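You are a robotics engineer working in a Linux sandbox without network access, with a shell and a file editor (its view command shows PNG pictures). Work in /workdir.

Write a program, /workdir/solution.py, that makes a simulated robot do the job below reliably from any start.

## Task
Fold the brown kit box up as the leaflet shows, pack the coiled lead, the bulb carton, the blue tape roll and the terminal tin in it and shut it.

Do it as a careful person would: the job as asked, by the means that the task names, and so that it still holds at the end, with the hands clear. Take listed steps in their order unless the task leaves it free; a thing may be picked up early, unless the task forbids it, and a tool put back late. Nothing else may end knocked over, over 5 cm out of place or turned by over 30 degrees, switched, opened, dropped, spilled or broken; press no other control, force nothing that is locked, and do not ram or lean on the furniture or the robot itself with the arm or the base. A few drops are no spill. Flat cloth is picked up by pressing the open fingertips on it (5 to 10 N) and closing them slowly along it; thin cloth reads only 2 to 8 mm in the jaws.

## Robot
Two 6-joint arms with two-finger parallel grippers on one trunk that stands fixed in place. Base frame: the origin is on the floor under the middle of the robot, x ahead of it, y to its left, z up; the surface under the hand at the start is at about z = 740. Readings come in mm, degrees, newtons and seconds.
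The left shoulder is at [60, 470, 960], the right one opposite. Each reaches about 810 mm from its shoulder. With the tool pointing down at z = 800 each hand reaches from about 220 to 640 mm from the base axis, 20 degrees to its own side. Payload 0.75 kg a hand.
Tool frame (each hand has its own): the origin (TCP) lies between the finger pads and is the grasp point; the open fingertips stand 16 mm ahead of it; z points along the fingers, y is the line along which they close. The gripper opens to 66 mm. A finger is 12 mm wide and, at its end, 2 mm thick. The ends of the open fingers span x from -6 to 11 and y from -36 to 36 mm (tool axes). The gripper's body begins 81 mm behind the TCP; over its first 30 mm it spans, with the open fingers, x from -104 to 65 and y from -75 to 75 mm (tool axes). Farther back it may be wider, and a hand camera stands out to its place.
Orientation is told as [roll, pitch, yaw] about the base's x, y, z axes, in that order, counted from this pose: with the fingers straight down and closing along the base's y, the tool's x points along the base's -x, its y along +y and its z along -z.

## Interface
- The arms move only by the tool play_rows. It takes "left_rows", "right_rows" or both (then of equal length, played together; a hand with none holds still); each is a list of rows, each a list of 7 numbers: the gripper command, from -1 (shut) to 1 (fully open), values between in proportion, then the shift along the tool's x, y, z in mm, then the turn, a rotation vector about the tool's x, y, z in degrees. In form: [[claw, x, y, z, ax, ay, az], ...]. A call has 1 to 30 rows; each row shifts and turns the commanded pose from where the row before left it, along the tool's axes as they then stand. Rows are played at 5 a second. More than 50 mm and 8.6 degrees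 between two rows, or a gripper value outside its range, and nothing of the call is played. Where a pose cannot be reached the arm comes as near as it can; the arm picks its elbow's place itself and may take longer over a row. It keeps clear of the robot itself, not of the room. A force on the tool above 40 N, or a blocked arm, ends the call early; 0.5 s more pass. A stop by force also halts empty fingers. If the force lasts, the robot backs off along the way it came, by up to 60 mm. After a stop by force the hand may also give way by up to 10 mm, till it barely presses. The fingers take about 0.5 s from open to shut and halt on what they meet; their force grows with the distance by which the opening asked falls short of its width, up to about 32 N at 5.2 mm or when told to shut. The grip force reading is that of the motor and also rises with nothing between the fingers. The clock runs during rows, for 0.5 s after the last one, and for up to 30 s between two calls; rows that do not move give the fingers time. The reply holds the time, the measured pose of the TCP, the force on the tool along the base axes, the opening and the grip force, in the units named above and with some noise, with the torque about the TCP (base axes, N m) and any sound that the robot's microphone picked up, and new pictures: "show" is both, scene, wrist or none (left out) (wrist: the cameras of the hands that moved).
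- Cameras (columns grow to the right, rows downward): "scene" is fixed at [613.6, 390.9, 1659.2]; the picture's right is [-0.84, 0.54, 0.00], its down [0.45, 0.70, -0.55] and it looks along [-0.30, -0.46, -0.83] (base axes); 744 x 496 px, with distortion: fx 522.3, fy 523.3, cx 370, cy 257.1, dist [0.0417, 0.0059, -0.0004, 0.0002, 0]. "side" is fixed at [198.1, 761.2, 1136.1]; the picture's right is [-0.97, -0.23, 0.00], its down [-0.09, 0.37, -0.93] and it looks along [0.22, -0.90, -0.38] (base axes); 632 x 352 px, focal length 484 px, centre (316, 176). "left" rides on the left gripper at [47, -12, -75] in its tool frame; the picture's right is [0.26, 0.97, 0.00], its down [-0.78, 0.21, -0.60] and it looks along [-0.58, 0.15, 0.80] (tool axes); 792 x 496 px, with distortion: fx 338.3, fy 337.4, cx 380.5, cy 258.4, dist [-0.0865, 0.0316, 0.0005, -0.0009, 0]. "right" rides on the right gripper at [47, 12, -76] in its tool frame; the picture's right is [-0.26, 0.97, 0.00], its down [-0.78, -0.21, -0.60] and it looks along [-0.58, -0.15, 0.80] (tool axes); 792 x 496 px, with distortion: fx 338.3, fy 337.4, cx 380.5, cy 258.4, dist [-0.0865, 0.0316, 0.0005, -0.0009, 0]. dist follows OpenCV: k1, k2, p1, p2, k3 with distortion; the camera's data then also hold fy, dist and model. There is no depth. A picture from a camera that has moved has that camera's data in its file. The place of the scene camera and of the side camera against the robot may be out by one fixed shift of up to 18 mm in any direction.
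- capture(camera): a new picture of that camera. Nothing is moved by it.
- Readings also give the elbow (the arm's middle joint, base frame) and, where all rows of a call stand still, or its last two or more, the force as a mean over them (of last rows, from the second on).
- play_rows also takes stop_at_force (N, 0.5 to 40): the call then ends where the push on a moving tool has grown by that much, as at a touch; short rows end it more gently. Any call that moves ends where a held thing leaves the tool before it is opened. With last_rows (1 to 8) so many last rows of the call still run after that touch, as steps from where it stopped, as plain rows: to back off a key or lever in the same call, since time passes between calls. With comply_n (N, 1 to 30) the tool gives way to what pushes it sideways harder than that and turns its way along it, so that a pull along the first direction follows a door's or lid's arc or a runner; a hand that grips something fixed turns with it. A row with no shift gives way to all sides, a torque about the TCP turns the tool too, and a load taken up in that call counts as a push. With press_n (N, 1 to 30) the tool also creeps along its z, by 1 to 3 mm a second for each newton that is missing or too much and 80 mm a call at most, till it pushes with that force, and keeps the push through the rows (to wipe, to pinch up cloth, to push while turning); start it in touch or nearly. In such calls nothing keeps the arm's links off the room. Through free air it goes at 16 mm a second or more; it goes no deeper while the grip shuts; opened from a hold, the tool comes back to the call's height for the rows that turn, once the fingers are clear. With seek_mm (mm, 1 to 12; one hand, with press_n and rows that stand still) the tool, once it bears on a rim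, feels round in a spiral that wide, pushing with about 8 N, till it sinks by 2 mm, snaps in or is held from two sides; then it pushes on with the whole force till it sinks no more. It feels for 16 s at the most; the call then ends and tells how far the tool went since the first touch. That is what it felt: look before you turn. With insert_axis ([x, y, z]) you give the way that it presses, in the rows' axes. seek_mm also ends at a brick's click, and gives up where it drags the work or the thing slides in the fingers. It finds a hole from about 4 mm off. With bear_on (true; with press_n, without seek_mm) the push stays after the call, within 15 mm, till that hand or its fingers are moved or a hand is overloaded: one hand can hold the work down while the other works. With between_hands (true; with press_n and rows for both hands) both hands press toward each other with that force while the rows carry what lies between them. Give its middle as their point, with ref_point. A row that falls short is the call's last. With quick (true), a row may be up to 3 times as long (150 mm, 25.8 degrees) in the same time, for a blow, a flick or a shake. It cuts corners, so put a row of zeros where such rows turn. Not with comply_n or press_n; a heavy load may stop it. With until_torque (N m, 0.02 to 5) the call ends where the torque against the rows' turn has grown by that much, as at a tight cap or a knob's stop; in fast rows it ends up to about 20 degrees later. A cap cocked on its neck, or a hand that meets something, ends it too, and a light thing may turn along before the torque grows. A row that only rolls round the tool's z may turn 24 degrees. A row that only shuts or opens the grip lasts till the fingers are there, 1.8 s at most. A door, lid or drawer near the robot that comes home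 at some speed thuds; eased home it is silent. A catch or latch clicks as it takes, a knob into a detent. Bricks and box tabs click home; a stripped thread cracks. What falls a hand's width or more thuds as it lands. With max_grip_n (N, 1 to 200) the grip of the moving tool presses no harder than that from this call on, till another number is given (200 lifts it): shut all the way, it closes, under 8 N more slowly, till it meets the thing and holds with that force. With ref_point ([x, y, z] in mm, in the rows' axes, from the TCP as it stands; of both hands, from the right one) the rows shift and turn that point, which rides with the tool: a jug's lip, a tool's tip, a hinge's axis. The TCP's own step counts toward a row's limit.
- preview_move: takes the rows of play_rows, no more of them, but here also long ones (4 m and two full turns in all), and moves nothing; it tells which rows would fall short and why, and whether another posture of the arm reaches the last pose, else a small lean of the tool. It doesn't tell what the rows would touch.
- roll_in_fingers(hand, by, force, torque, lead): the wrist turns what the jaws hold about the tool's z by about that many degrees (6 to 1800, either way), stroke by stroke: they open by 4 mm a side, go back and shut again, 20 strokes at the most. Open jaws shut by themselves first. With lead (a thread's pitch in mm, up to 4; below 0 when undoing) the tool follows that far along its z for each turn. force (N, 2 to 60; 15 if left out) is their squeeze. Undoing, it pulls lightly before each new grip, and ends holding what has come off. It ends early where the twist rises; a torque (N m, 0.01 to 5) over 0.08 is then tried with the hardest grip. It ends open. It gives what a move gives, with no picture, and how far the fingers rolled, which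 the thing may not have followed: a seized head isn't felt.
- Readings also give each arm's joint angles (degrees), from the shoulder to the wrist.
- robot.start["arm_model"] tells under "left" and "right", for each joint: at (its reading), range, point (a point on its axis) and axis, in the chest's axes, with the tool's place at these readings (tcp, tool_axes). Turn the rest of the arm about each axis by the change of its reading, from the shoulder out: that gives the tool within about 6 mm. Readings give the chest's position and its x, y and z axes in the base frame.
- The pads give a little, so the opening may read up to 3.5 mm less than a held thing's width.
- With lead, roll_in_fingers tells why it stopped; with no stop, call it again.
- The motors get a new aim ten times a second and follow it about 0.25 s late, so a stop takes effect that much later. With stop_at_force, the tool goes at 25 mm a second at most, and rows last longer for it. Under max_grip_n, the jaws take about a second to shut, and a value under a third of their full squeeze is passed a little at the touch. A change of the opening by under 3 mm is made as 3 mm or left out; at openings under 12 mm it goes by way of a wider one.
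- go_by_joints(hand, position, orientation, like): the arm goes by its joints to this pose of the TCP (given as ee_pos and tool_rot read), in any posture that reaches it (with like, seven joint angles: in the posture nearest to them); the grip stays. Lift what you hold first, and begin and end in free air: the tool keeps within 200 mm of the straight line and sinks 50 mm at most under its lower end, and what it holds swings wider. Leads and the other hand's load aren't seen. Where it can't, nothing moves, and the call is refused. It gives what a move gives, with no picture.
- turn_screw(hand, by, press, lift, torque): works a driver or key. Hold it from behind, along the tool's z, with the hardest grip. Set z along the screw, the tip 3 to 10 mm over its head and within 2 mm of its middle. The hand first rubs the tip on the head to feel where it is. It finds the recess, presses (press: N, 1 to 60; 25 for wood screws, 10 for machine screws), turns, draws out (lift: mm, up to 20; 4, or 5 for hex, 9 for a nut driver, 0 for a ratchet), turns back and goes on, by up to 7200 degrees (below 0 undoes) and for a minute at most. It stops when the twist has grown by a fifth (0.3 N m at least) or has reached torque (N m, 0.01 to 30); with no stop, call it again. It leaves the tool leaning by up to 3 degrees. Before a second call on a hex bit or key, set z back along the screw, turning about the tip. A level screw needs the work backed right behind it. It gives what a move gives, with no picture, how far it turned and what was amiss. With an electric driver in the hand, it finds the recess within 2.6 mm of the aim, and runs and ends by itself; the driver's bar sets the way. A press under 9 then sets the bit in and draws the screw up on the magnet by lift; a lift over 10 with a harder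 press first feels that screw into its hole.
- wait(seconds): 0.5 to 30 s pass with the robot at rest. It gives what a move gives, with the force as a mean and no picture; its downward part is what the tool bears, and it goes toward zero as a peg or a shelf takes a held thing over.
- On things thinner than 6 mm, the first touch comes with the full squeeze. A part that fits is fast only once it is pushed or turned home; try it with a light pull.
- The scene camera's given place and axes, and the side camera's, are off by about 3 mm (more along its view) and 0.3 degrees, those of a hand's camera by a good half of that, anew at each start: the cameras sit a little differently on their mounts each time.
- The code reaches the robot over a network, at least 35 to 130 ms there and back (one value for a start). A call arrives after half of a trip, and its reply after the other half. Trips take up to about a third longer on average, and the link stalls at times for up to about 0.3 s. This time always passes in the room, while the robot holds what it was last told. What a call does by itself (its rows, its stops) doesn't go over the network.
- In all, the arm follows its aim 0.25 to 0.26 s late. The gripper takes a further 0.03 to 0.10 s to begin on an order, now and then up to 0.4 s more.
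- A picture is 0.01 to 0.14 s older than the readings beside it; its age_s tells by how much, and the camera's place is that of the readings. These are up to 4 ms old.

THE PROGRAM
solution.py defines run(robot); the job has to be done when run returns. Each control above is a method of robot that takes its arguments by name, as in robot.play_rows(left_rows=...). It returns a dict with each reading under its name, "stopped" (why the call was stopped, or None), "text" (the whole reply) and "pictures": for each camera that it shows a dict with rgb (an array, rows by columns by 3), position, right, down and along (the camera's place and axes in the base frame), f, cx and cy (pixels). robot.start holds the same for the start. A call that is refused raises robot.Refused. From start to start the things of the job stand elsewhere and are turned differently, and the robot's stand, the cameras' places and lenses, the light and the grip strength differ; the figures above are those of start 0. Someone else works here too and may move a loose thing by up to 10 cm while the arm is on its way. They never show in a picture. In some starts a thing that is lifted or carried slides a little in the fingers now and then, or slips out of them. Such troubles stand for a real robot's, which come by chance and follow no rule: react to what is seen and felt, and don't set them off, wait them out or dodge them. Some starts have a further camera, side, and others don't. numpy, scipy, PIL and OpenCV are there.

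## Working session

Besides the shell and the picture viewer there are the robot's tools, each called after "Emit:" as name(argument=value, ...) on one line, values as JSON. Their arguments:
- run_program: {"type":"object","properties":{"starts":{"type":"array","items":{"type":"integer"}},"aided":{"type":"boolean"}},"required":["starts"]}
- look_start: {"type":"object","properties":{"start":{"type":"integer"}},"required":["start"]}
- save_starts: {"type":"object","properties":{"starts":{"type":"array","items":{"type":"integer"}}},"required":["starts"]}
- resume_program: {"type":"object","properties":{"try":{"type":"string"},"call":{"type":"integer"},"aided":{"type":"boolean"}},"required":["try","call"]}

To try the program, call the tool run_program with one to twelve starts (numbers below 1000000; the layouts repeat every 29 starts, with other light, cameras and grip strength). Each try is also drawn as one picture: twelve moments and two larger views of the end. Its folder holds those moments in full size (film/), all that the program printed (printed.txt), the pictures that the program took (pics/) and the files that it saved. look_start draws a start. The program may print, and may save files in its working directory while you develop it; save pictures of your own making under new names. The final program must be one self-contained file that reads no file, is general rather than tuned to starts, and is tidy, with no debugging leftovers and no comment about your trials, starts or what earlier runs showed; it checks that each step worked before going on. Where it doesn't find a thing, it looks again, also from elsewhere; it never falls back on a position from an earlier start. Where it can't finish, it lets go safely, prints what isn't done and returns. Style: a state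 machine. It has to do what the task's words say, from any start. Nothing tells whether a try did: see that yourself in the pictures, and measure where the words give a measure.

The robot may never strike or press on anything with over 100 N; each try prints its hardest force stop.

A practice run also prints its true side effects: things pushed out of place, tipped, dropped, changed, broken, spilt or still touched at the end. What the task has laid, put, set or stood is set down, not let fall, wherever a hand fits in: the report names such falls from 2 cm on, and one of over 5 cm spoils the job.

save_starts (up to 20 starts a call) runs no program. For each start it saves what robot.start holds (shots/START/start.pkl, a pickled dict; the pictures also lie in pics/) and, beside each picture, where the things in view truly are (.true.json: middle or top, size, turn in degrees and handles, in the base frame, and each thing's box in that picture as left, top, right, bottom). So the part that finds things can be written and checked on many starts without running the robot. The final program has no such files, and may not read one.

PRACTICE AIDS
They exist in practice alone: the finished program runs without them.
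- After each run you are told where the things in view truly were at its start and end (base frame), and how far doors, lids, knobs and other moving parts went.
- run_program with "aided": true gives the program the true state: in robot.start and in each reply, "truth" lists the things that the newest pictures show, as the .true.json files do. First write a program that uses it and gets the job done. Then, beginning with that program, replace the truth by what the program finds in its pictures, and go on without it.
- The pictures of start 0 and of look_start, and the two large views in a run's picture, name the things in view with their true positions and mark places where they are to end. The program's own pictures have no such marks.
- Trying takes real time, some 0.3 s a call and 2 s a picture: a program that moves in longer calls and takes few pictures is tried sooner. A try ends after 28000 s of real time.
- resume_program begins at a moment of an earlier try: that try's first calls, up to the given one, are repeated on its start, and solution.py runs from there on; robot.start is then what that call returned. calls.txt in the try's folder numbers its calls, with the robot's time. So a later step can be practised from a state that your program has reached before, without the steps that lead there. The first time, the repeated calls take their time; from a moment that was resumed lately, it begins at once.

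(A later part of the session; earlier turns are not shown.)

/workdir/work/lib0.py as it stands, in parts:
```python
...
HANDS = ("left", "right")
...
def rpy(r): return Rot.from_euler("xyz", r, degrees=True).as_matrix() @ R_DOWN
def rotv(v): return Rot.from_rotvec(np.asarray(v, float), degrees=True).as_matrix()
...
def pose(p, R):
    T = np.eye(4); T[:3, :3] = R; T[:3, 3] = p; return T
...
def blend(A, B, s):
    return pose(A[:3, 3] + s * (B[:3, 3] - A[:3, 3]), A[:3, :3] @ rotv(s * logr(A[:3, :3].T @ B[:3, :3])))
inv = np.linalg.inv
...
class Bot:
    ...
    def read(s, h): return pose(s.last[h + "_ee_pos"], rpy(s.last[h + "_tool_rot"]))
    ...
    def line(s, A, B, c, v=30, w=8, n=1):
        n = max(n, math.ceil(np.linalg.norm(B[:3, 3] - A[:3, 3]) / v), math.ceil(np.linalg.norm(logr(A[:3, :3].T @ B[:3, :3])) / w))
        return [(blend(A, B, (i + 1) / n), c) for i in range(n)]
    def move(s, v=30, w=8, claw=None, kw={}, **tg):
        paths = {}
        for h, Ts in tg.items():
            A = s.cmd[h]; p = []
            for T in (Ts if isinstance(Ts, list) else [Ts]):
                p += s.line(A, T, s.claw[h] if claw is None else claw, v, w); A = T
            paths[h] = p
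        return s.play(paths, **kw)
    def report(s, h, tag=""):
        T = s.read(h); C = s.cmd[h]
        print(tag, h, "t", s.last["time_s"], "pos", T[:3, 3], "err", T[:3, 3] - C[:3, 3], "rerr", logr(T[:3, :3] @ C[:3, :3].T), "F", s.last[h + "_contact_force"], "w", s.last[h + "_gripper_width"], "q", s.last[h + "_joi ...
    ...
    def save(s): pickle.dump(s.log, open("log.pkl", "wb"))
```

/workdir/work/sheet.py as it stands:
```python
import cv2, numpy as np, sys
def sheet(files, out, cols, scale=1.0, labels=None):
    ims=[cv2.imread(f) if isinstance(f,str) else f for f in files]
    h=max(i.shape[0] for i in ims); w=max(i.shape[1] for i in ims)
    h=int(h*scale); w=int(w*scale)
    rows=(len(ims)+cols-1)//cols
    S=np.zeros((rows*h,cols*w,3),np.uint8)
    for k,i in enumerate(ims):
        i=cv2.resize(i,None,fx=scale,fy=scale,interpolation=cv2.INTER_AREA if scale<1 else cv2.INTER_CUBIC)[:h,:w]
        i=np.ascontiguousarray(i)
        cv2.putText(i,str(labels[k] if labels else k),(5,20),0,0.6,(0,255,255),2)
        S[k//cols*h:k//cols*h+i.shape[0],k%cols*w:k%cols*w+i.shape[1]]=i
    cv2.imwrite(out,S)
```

View /workdir/work/s.png

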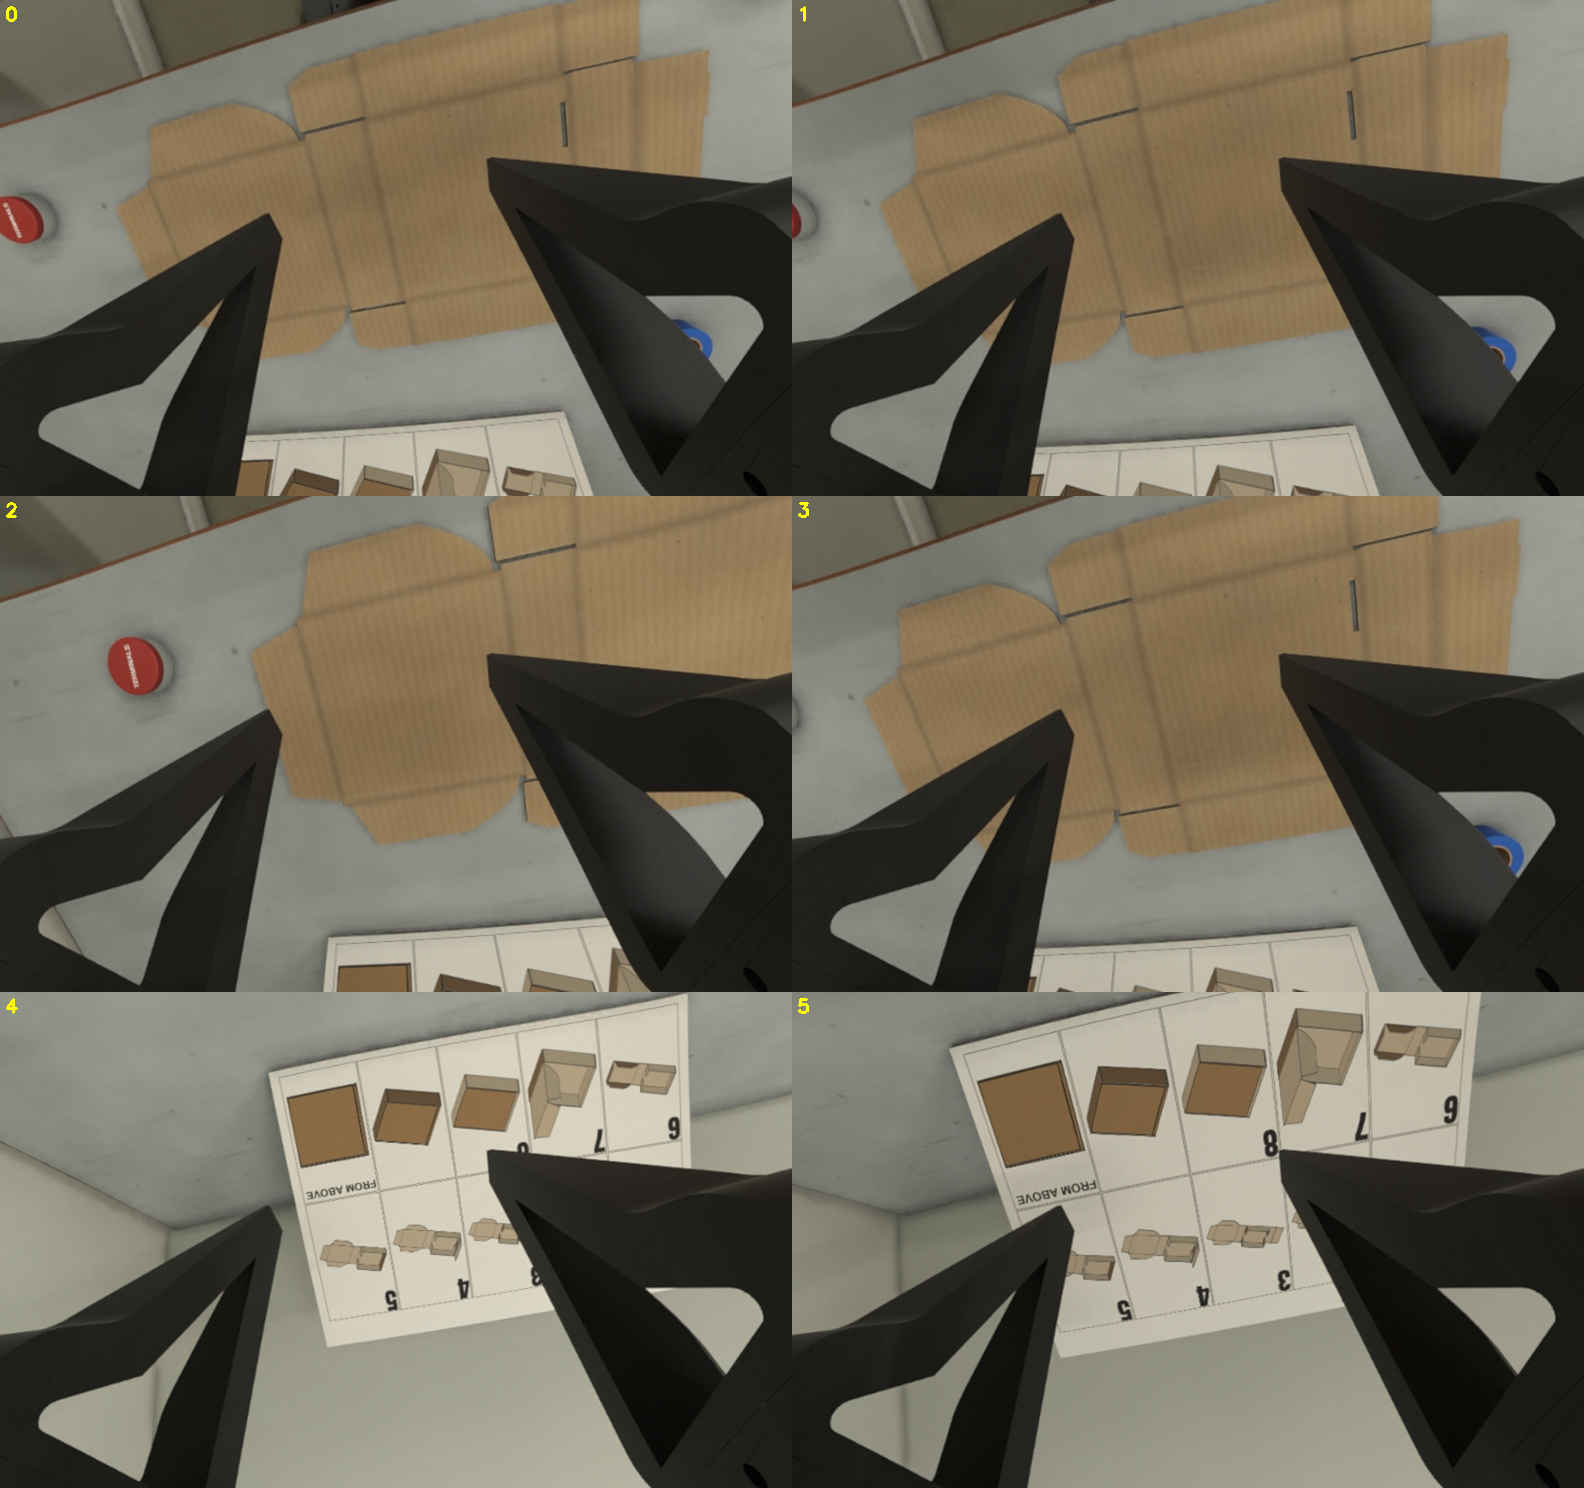

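```bash
cd /workdir; cat > work/geo.py <<'E'
import json,glob,numpy as np
np.set_printoptions(precision=1, suppress=True, linewidth=200)
acc={}
for i in range(29):
    th={}
    for f in glob.glob(f'shots/{i}/pics/000_*.true.json'):
        for t in json.load(open(f))['things']: th[t['name']]=t
    b=th['brown kit box']; c=np.array(b['centre'][:2]); a=np.radians(b['yaw'])
    R=np.array([[np.cos(a),np.sin(a)],[-np.sin(a),np.cos(a)]])
    for n,t in th.items():
        if 'pivot' in t:
            acc.setdefault(n,[]).append(np.r_[R@(np.array(t['pivot'][:2])-c),R@(np.array(t['centre'][:2])-c),R@(np.array(t.get('handles',[b['centre']])[0][:2])-c)])
        if 'inside' in n: acc.setdefault(n,[]).append(R@(np.array(t['top'][:2])-c))
        if 'shirt' in n or 'leaflet' in n: print(i,t['centre'],t['size'],t['yaw'])
for n,v in sorted(acc.items()): print(n.ljust(32),len(v),np.mean(v,0),np.std(v,0).max())
E
python3 work/geo.py
cat > work/ortho.py <<'E'
import numpy as np, cv2, json
def loadcam(f):
    c=json.load(open(f[:-4]+'.json')); c['rgb']=cv2.imread(f)[:,:,::-1]; return c
def Kd(c): return np.array([[c['f'],0,c['cx']],[0,c.get('fy',c['f']),c['cy']],[0,0,1.]]), np.array(c.get('dist',[0]*5),float)
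def camT(c):
    R=np.column_stack([c['right'],c['down'],c['along']]); u,_,v=np.linalg.svd(R); T=np.eye(4); T[:3,:3]=u@v; T[:3,3]=c['position']; return T
def proj(c,P,T=None):
    T=camT(c) if T is None else T
    X=(np.asarray(P,float)-T[:3,3])@T[:3,:3]; K,d=Kd(c)
    x=X[...,0]/X[...,2]; y=X[...,1]/X[...,2]; r=x*x+y*y; k=1+d[0]*r+d[1]*r*r
    u=K[0,0]*(x*k+2*d[2]*x*y+d[3]*(r+2*x*x))+K[0,2]; v=K[1,1]*(y*k+d[2]*(r+2*y*y)+2*d[3]*x*y)+K[1,2]
    u=np.where(X[...,2]>0,u,-1e4)
    return np.stack([u,v],-1)
def ortho(c,x0,x1,y0,y1,z,s,T=None):
    xs=np.arange(x0,x1,1/s); ys=np.arange(y0,y1,1/s)
    X,Y=np.meshgrid(xs,ys,indexing='ij')
    uv=proj(c,np.stack([X,Y,np.full_like(X,z)],-1),T).astype(np.float32)
    return cv2.remap(np.ascontiguousarray(c['rgb']),uv[...,0],uv[...,1],cv2.INTER_CUBIC)
E
python3 - <<'E'
import sys; sys.path.insert(0,'work')
from ortho import *
from sheet import sheet
ims=[ortho(loadcam(f'shots/{i}/pics/000_scene.png'),100,900,-750,650,740,0.65)[:,:,::-1] for i in (5,7,9,0,22,27)]
sheet(ims,'work/s.png',2,1,(5,7,9,0,22,27))
E
```

```text
2 [480.0, 741.0, 749.0] [286.0, 372.0, 20.0] -91.0
19 [480.0, 741.0, 749.0] [286.0, 372.0, 20.0] -91.0
brown kit box back wall          29 [  0.1  85.5   0.2 112.    0.    0. ] 0.6100311557969454
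brown kit box front wall         26 [  -0.1  -85.8   -0.1 -112.2    0.     0. ] 0.680053289401094
brown kit box inner wall         20 [  -0.2 -144.    -0.3 -169.9   -0.3 -187.7] 0.9374905797668615
brown kit box inside             29 [-0.   1.3] 0.47280483343495383
brown kit box left back ear      17 [-113.1   82.8 -112.3  111.4 -101.7  133.5] 0.6842106469017694
brown kit box left front ear     13 [-113.2  -82.5 -112.6 -111.8 -102.  -134.6] 0.8487860415847168
brown kit box left lid wing      7 [ -81.9  219.8 -102.6  223.2 -118.9  235.7] 0.9227920223411203
brown kit box left side          11 [ -86.4   -0.  -112.7    0.2    0.     0. ] 0.5223363149139691
brown kit box lid                27 [  0.2 138.1   0.3 219.3   0.    0. ] 1.0020950020396542
brown kit box lid flap           6 [  0.2 300.8  -0.  322.4  -0.1 337.8] 1.4899952303468174
brown kit box right back ear     28 [113.3  82.4 112.5 111.1 108.3 133.2] 0.664703988242284
brown kit box right front ear    23 [ 113.   -83.   112.1 -112.3  107.9 -135. ] 0.7701342027504252
brown kit box right lid wing     27 [ 82.6 219.5 103.1 222.8 119.5 235.1] 1.1237546027519891
brown kit box right side         28 [ 86.2  -0.3 112.6  -0.3   0.    0. ] 0.555374816643909
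brown kit box wall top           24 [  -0.2 -138.2   -0.2 -141.2    0.     0. ] 0.6672744458255442
```

View /workdir/work/s.png

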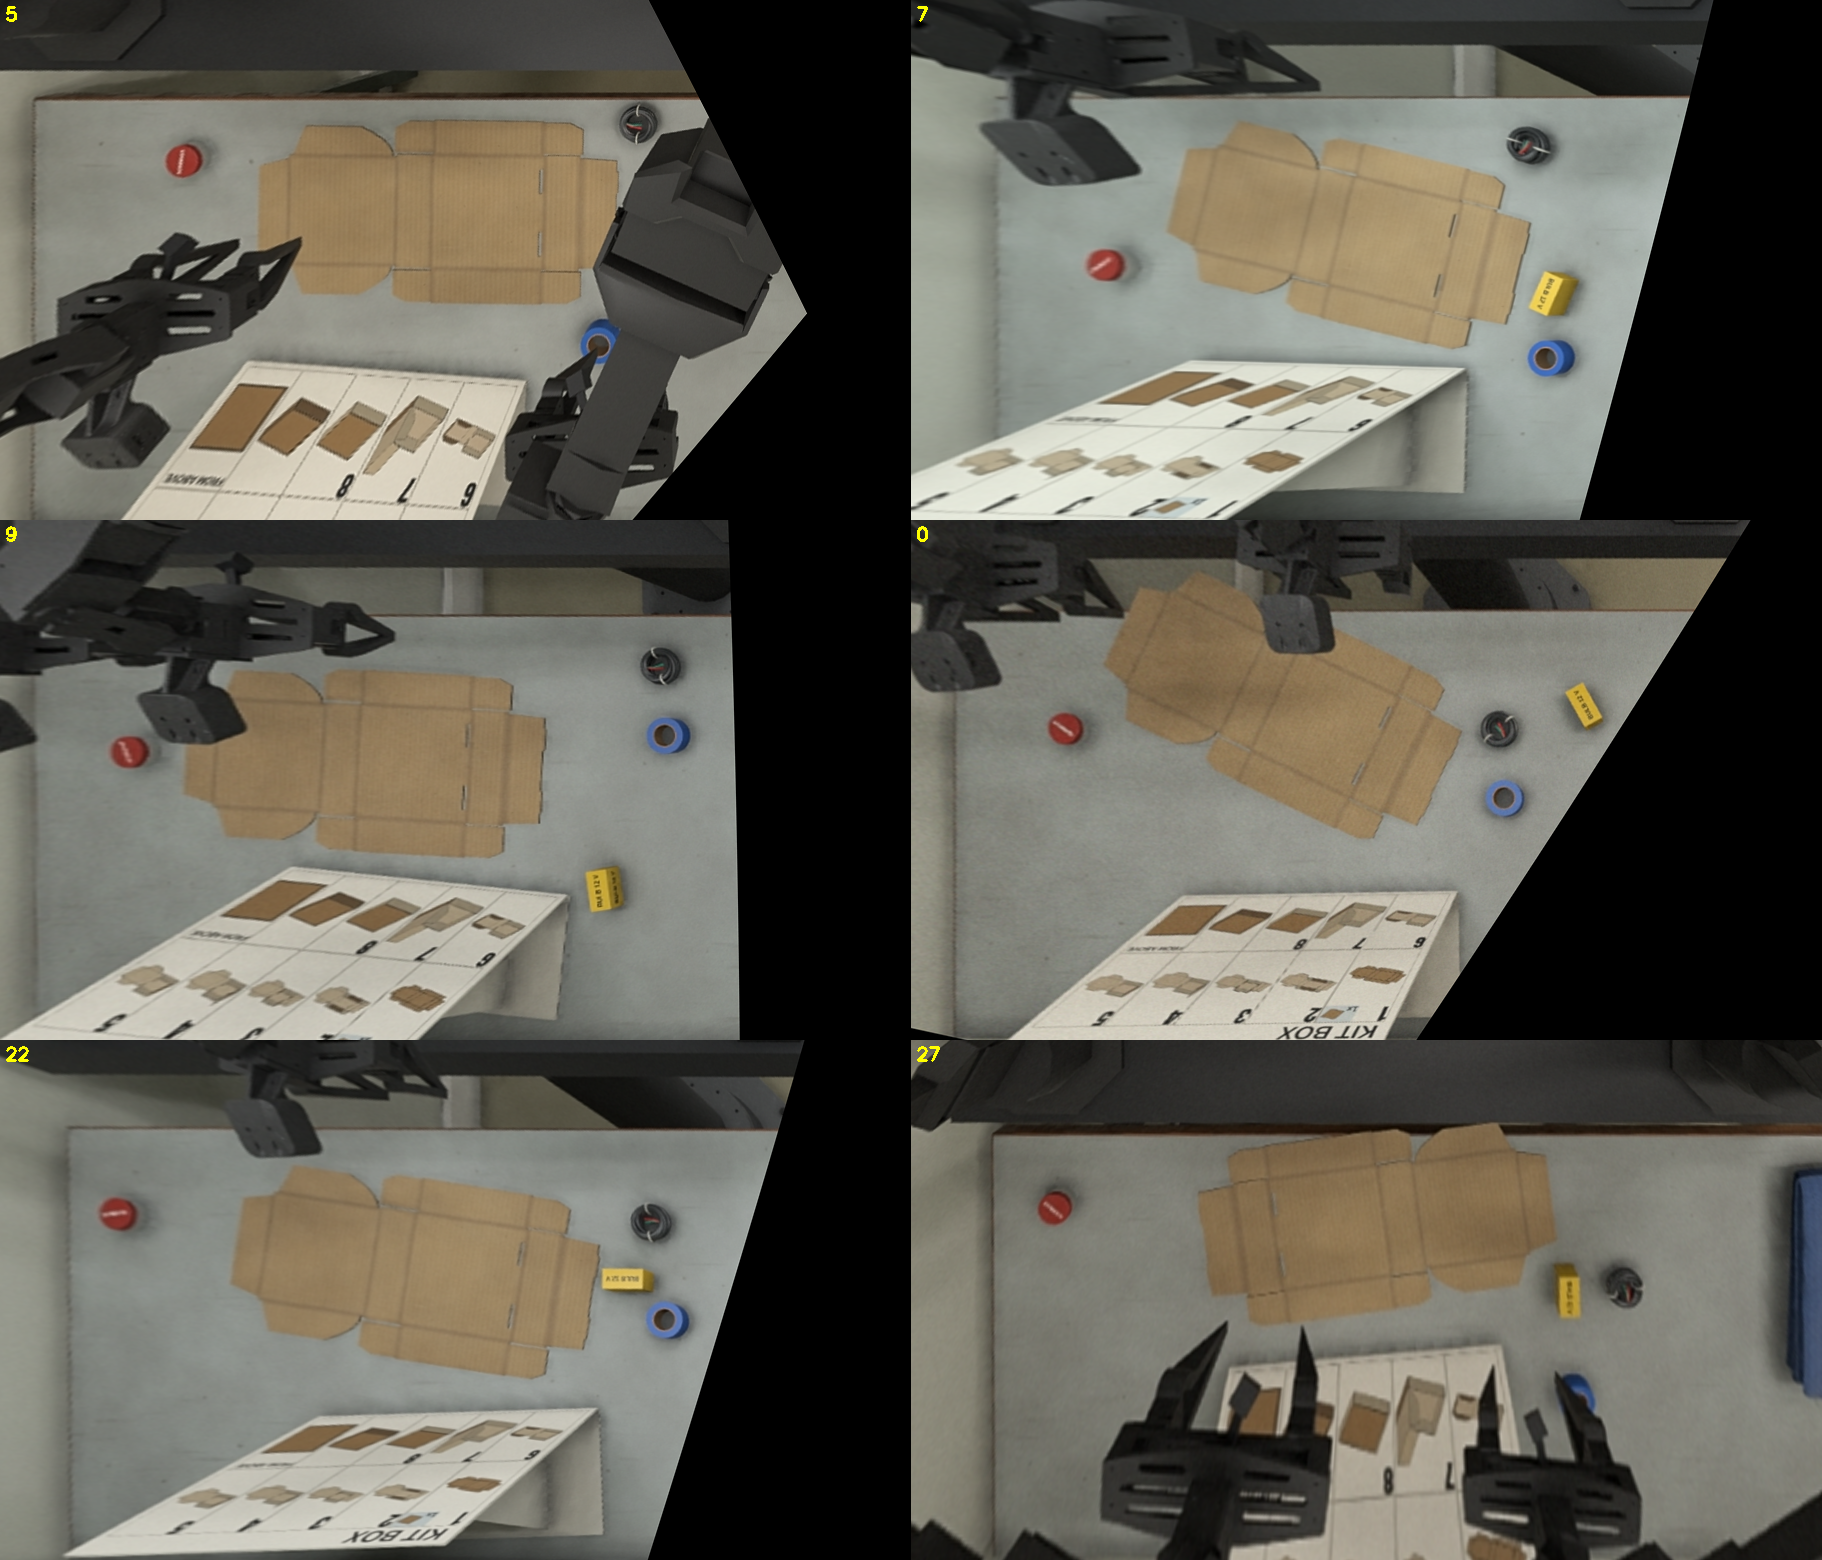

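```bash
cd /workdir; python3 - <<'E'
import sys; sys.path.insert(0,'work')
from ortho import *
from scipy.spatial.transform import Rotation as Rot
np.set_printoptions(precision=1, suppress=True)
c=loadcam('runs/003_start5/pics/008_right.png')
K,d=Kd(c)
a=np.radians(179); Tb=np.eye(4); Tb[:2,:2]=[[np.cos(a),-np.sin(a)],[np.sin(a),np.cos(a)]]; Tb[:3,3]=[413,9,741.5]
pts=np.array([[86.2,85.5,0],[-86.2,85.5,0],[86.2,-85.7,0],[86.2,-141,0],[82.3,300.8,0],[84,138.1,0],[-84,138.1,0]])
uv=np.array([[366,118],[407,302],[564,73],[637,58],[152,182],[301,136],[349,312]],float)
T0=np.linalg.inv(camT(c))@Tb
ok,r,t=cv2.solvePnP(pts,uv,K,d,cv2.Rodrigues(T0[:3,:3])[0],T0[:3,3].copy().reshape(3,1),True)
T1=np.eye(4);T1[:3,:3]=cv2.Rodrigues(r)[0];T1[:3,3]=t.ravel()
Tc=Tb@np.linalg.inv(T1); print(Tc[:3,3]-camT(c)[:3,3],Rot.from_matrix(Tc[:3,:3]@camT(c)[:3,:3].T).as_rotvec(degrees=True))
print(proj(c,pts,np.linalg.inv(T1))-uv)
o=ortho(c,-160,160,-220,370,0,3,np.linalg.inv(T1))[:,:,::-1].copy()
for x in range(-160,160,20): cv2.putText(o,str(x),(0,(x+160)*3),0,0.4,(0,0,255),1); cv2.line(o,(30,(x+160)*3),(40,(x+160)*3),(0,0,255))
for y in range(-220,370,20): cv2.putText(o,str(y),((y+220)*3,12),0,0.4,(0,0,255),1); cv2.line(o,((y+220)*3,15),((y+220)*3,25),(0,0,255))
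cv2.imwrite('work/a.png',o)
E
```

```text
[18.3  4.  -2.6] [0.7 3.  0.3]
[[-2.9  1.5]
 [-3.3  1.8]
 [ 2.  -0.6]
 [-1.4 -1.3]
 [-1.4 -0.8]
 [ 5.2  0.7]
 [ 1.8 -1.2]]
```

View /workdir/work/a.png

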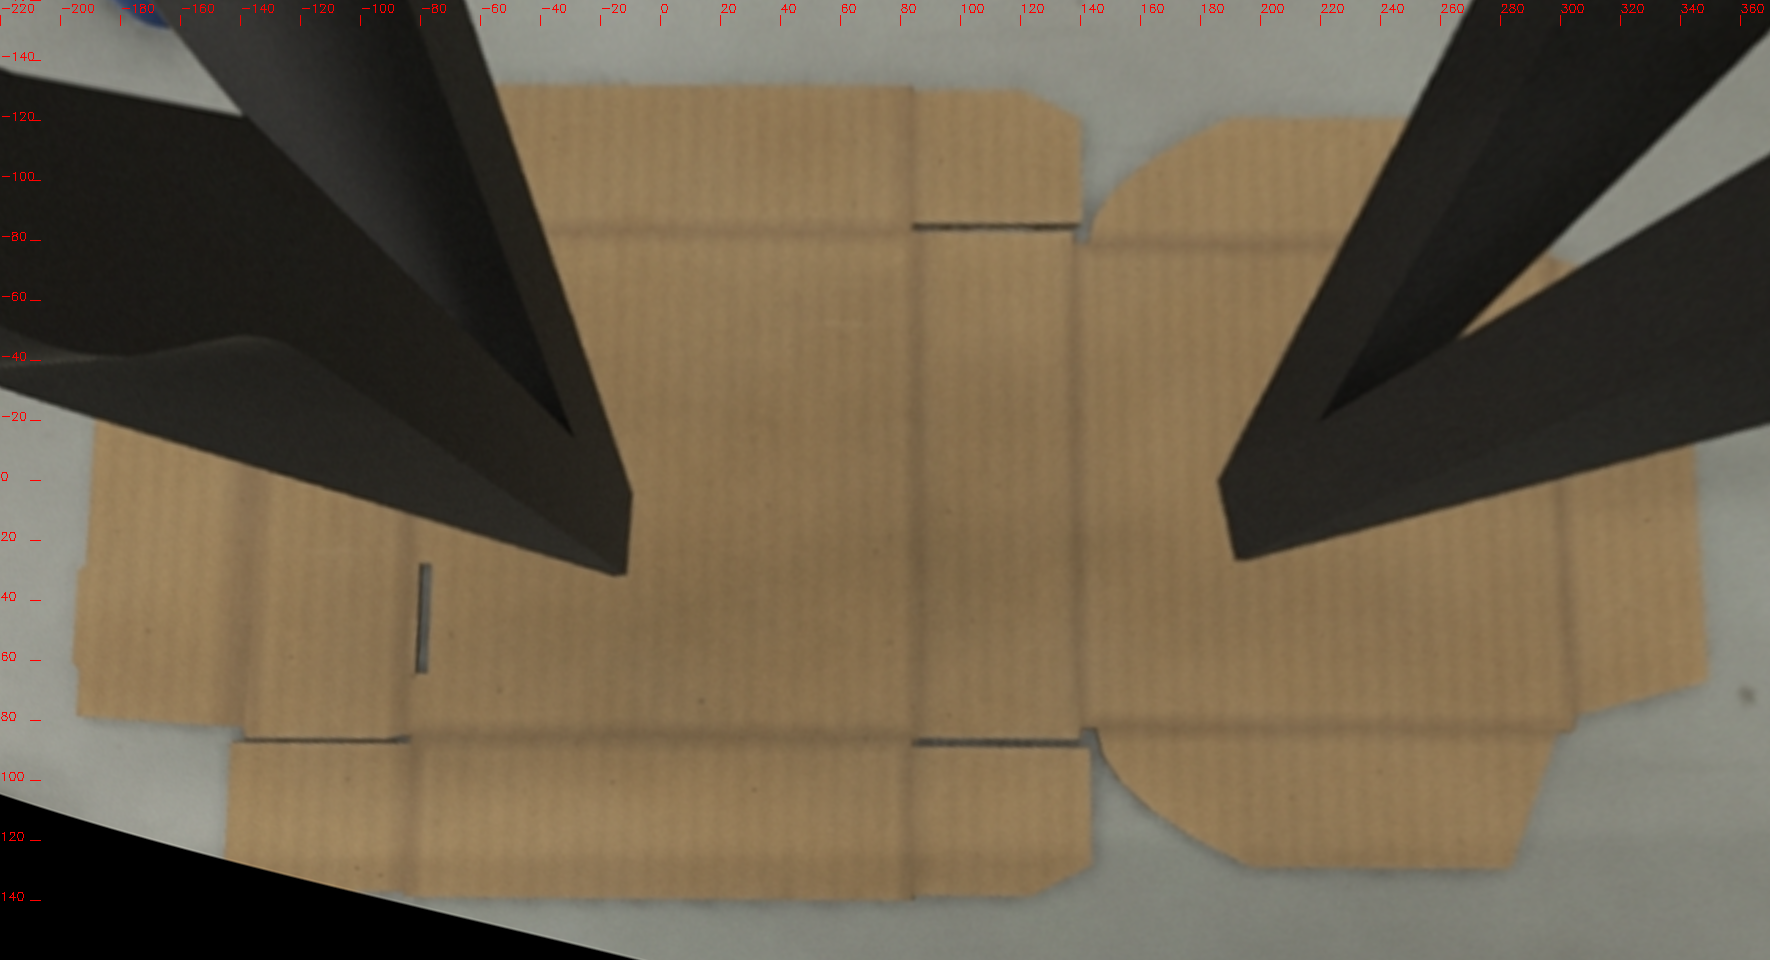

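```bash
cd /workdir; cat >> work/lib0.py <<'E'

SIGN = {"left": -1.0, "right": 1.0}
QMIN = np.array([-175, -104, 2, -175, -105, -175.0]); QMAX = np.array([175, 70, 178, 175, 126, 175.0])
def Rx(a): c, s = math.cos(math.radians(a)), math.sin(math.radians(a)); return np.array([[1, 0, 0], [0, c, -s], [0, s, c]])
def Ry(a): c, s = math.cos(math.radians(a)), math.sin(math.radians(a)); return np.array([[c, 0, s], [0, 1, 0], [-s, 0, c]])
def Rz(a): c, s = math.cos(math.radians(a)), math.sin(math.radians(a)); return np.array([[c, -s, 0], [s, c, 0], [0, 0, 1]])
def shoulder(h): return np.array([60.0, -470.0 * SIGN[h], 960.0])
TOOL = 199.7
def chain(h, q):
    s = SIGN[h]; R1 = Rz(s * q[0]); S = shoulder(h)
    E = S + R1 @ Ry(q[1]) @ [60.0, 0, 300]
    R3 = R1 @ Ry(q[1] + q[2]); W = E + R3[:, 2] * 300
    R4 = R3 @ Rz(s * q[3]); R = R4 @ Ry(q[4]) @ Rz(s * q[5])
    return pose(W + R[:, 2] * TOOL, R), np.array([S, S, E, W, W, W]), np.array([[0, 0, s], R1[:, 1], R1[:, 1], s * R3[:, 2], R4[:, 1], s * R[:, 2]])
def fk(h, q): return chain(h, q)[0]
def ik(h, T, flip=False):
    """Joint angles and the margin (degrees) to the nearest joint end."""
    s = SIGN[h]; d = T[:3, 3] - T[:3, 2] * TOOL - shoulder(h)
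    yaw = math.degrees(math.atan2(d[1], d[0])); r = math.hypot(d[0], d[1]); D = np.linalg.norm(d); L1 = math.hypot(60, 300); off = math.degrees(math.atan2(60, 300))
    c = (D * D - L1 * L1 - 300 ** 2) / (2 * L1 * 300)
    bend = math.degrees(math.acos(min(1, max(-1, c))))
    q2 = math.degrees(math.atan2(r, d[2])) - math.degrees(math.atan2(300 * math.sin(math.radians(bend)), L1 + 300 * math.cos(math.radians(bend)))) - off
    q3 = bend + off
    M = (Rz(yaw) @ Ry(q2 + q3)).T @ T[:3, :3]
    g = -1 if flip else 1
    q5 = g * math.degrees(math.acos(min(1, max(-1, M[2, 2]))))
    q4 = math.degrees(math.atan2(g * M[1, 2], g * M[0, 2])); q6 = math.degrees(math.atan2(g * M[2, 1], -g * M[2, 0]))
    q = np.array([s * yaw, q2, q3, s * q4, q5, s * q6])
    m = min((q - QMIN).min(), (QMAX - q).min(), (L1 + 300 - D) / 2)
    return q, m
def joints(r, h): return np.array(r[h + "_joint angles"], float)[[0, 1, 3, 4, 5, 6]]
E
cat > work/e2.py <<'E'
def run(robot):
    b = Bot(robot)
    rng=np.random.default_rng(1)
    box=[t for t in robot.start["truth"] if t["name"]=="brown kit box"][0]
    c=np.array(box["centre"])
    for h in HANDS:
        o="left" if h=="right" else "right"
        b.move(**{o:pose([330,-420*SIGN[o],1050],rpy([0,0,0]))})
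        n=0
        while n<20:
            yaw=SIGN[h]*55+rng.uniform(-110,110)
            tilt=np.array([rng.uniform(-40,40),rng.uniform(-40,40),0])
            R=rotv(tilt)@rpy([0,0,yaw])
            al=R@np.array([-0.3,0,0.95])
            if al[2]>-0.6: continue
            at=c+[rng.uniform(-40,40),rng.uniform(-120,80),0]
            eye=at-al*rng.uniform(200,380)
            T=pose(eye-R@np.array([47,0,-75]),R)
            if T[2,3]<810 or T[0,3]>560 or T[0,3]<290: continue
            ok=True
            for s in np.linspace(0.1,1,10):
                Tb=blend(b.cmd[h],T,s)
                q,m=ik(h,Tb)
                P=Tb@np.array([[-110,0,-130,1],[0,0,-200,1]]).T
                if m<5 or q[4]<20 or abs(q[3])>90 or abs(q[5])>150 or P[0].max()>640 or (P[2]<940)[P[0]<250].any(): ok=False
            if not ok: continue
            b.move(**{h:T},kw=dict(show="wrist")); b.report(h); n+=1
            print("  ik",ik(h,b.read(h))[0]-joints(b.last,h))
    b.save()
E
cat work/lib0.py work/e2.py > solution.py
```

```text
(no output)
```

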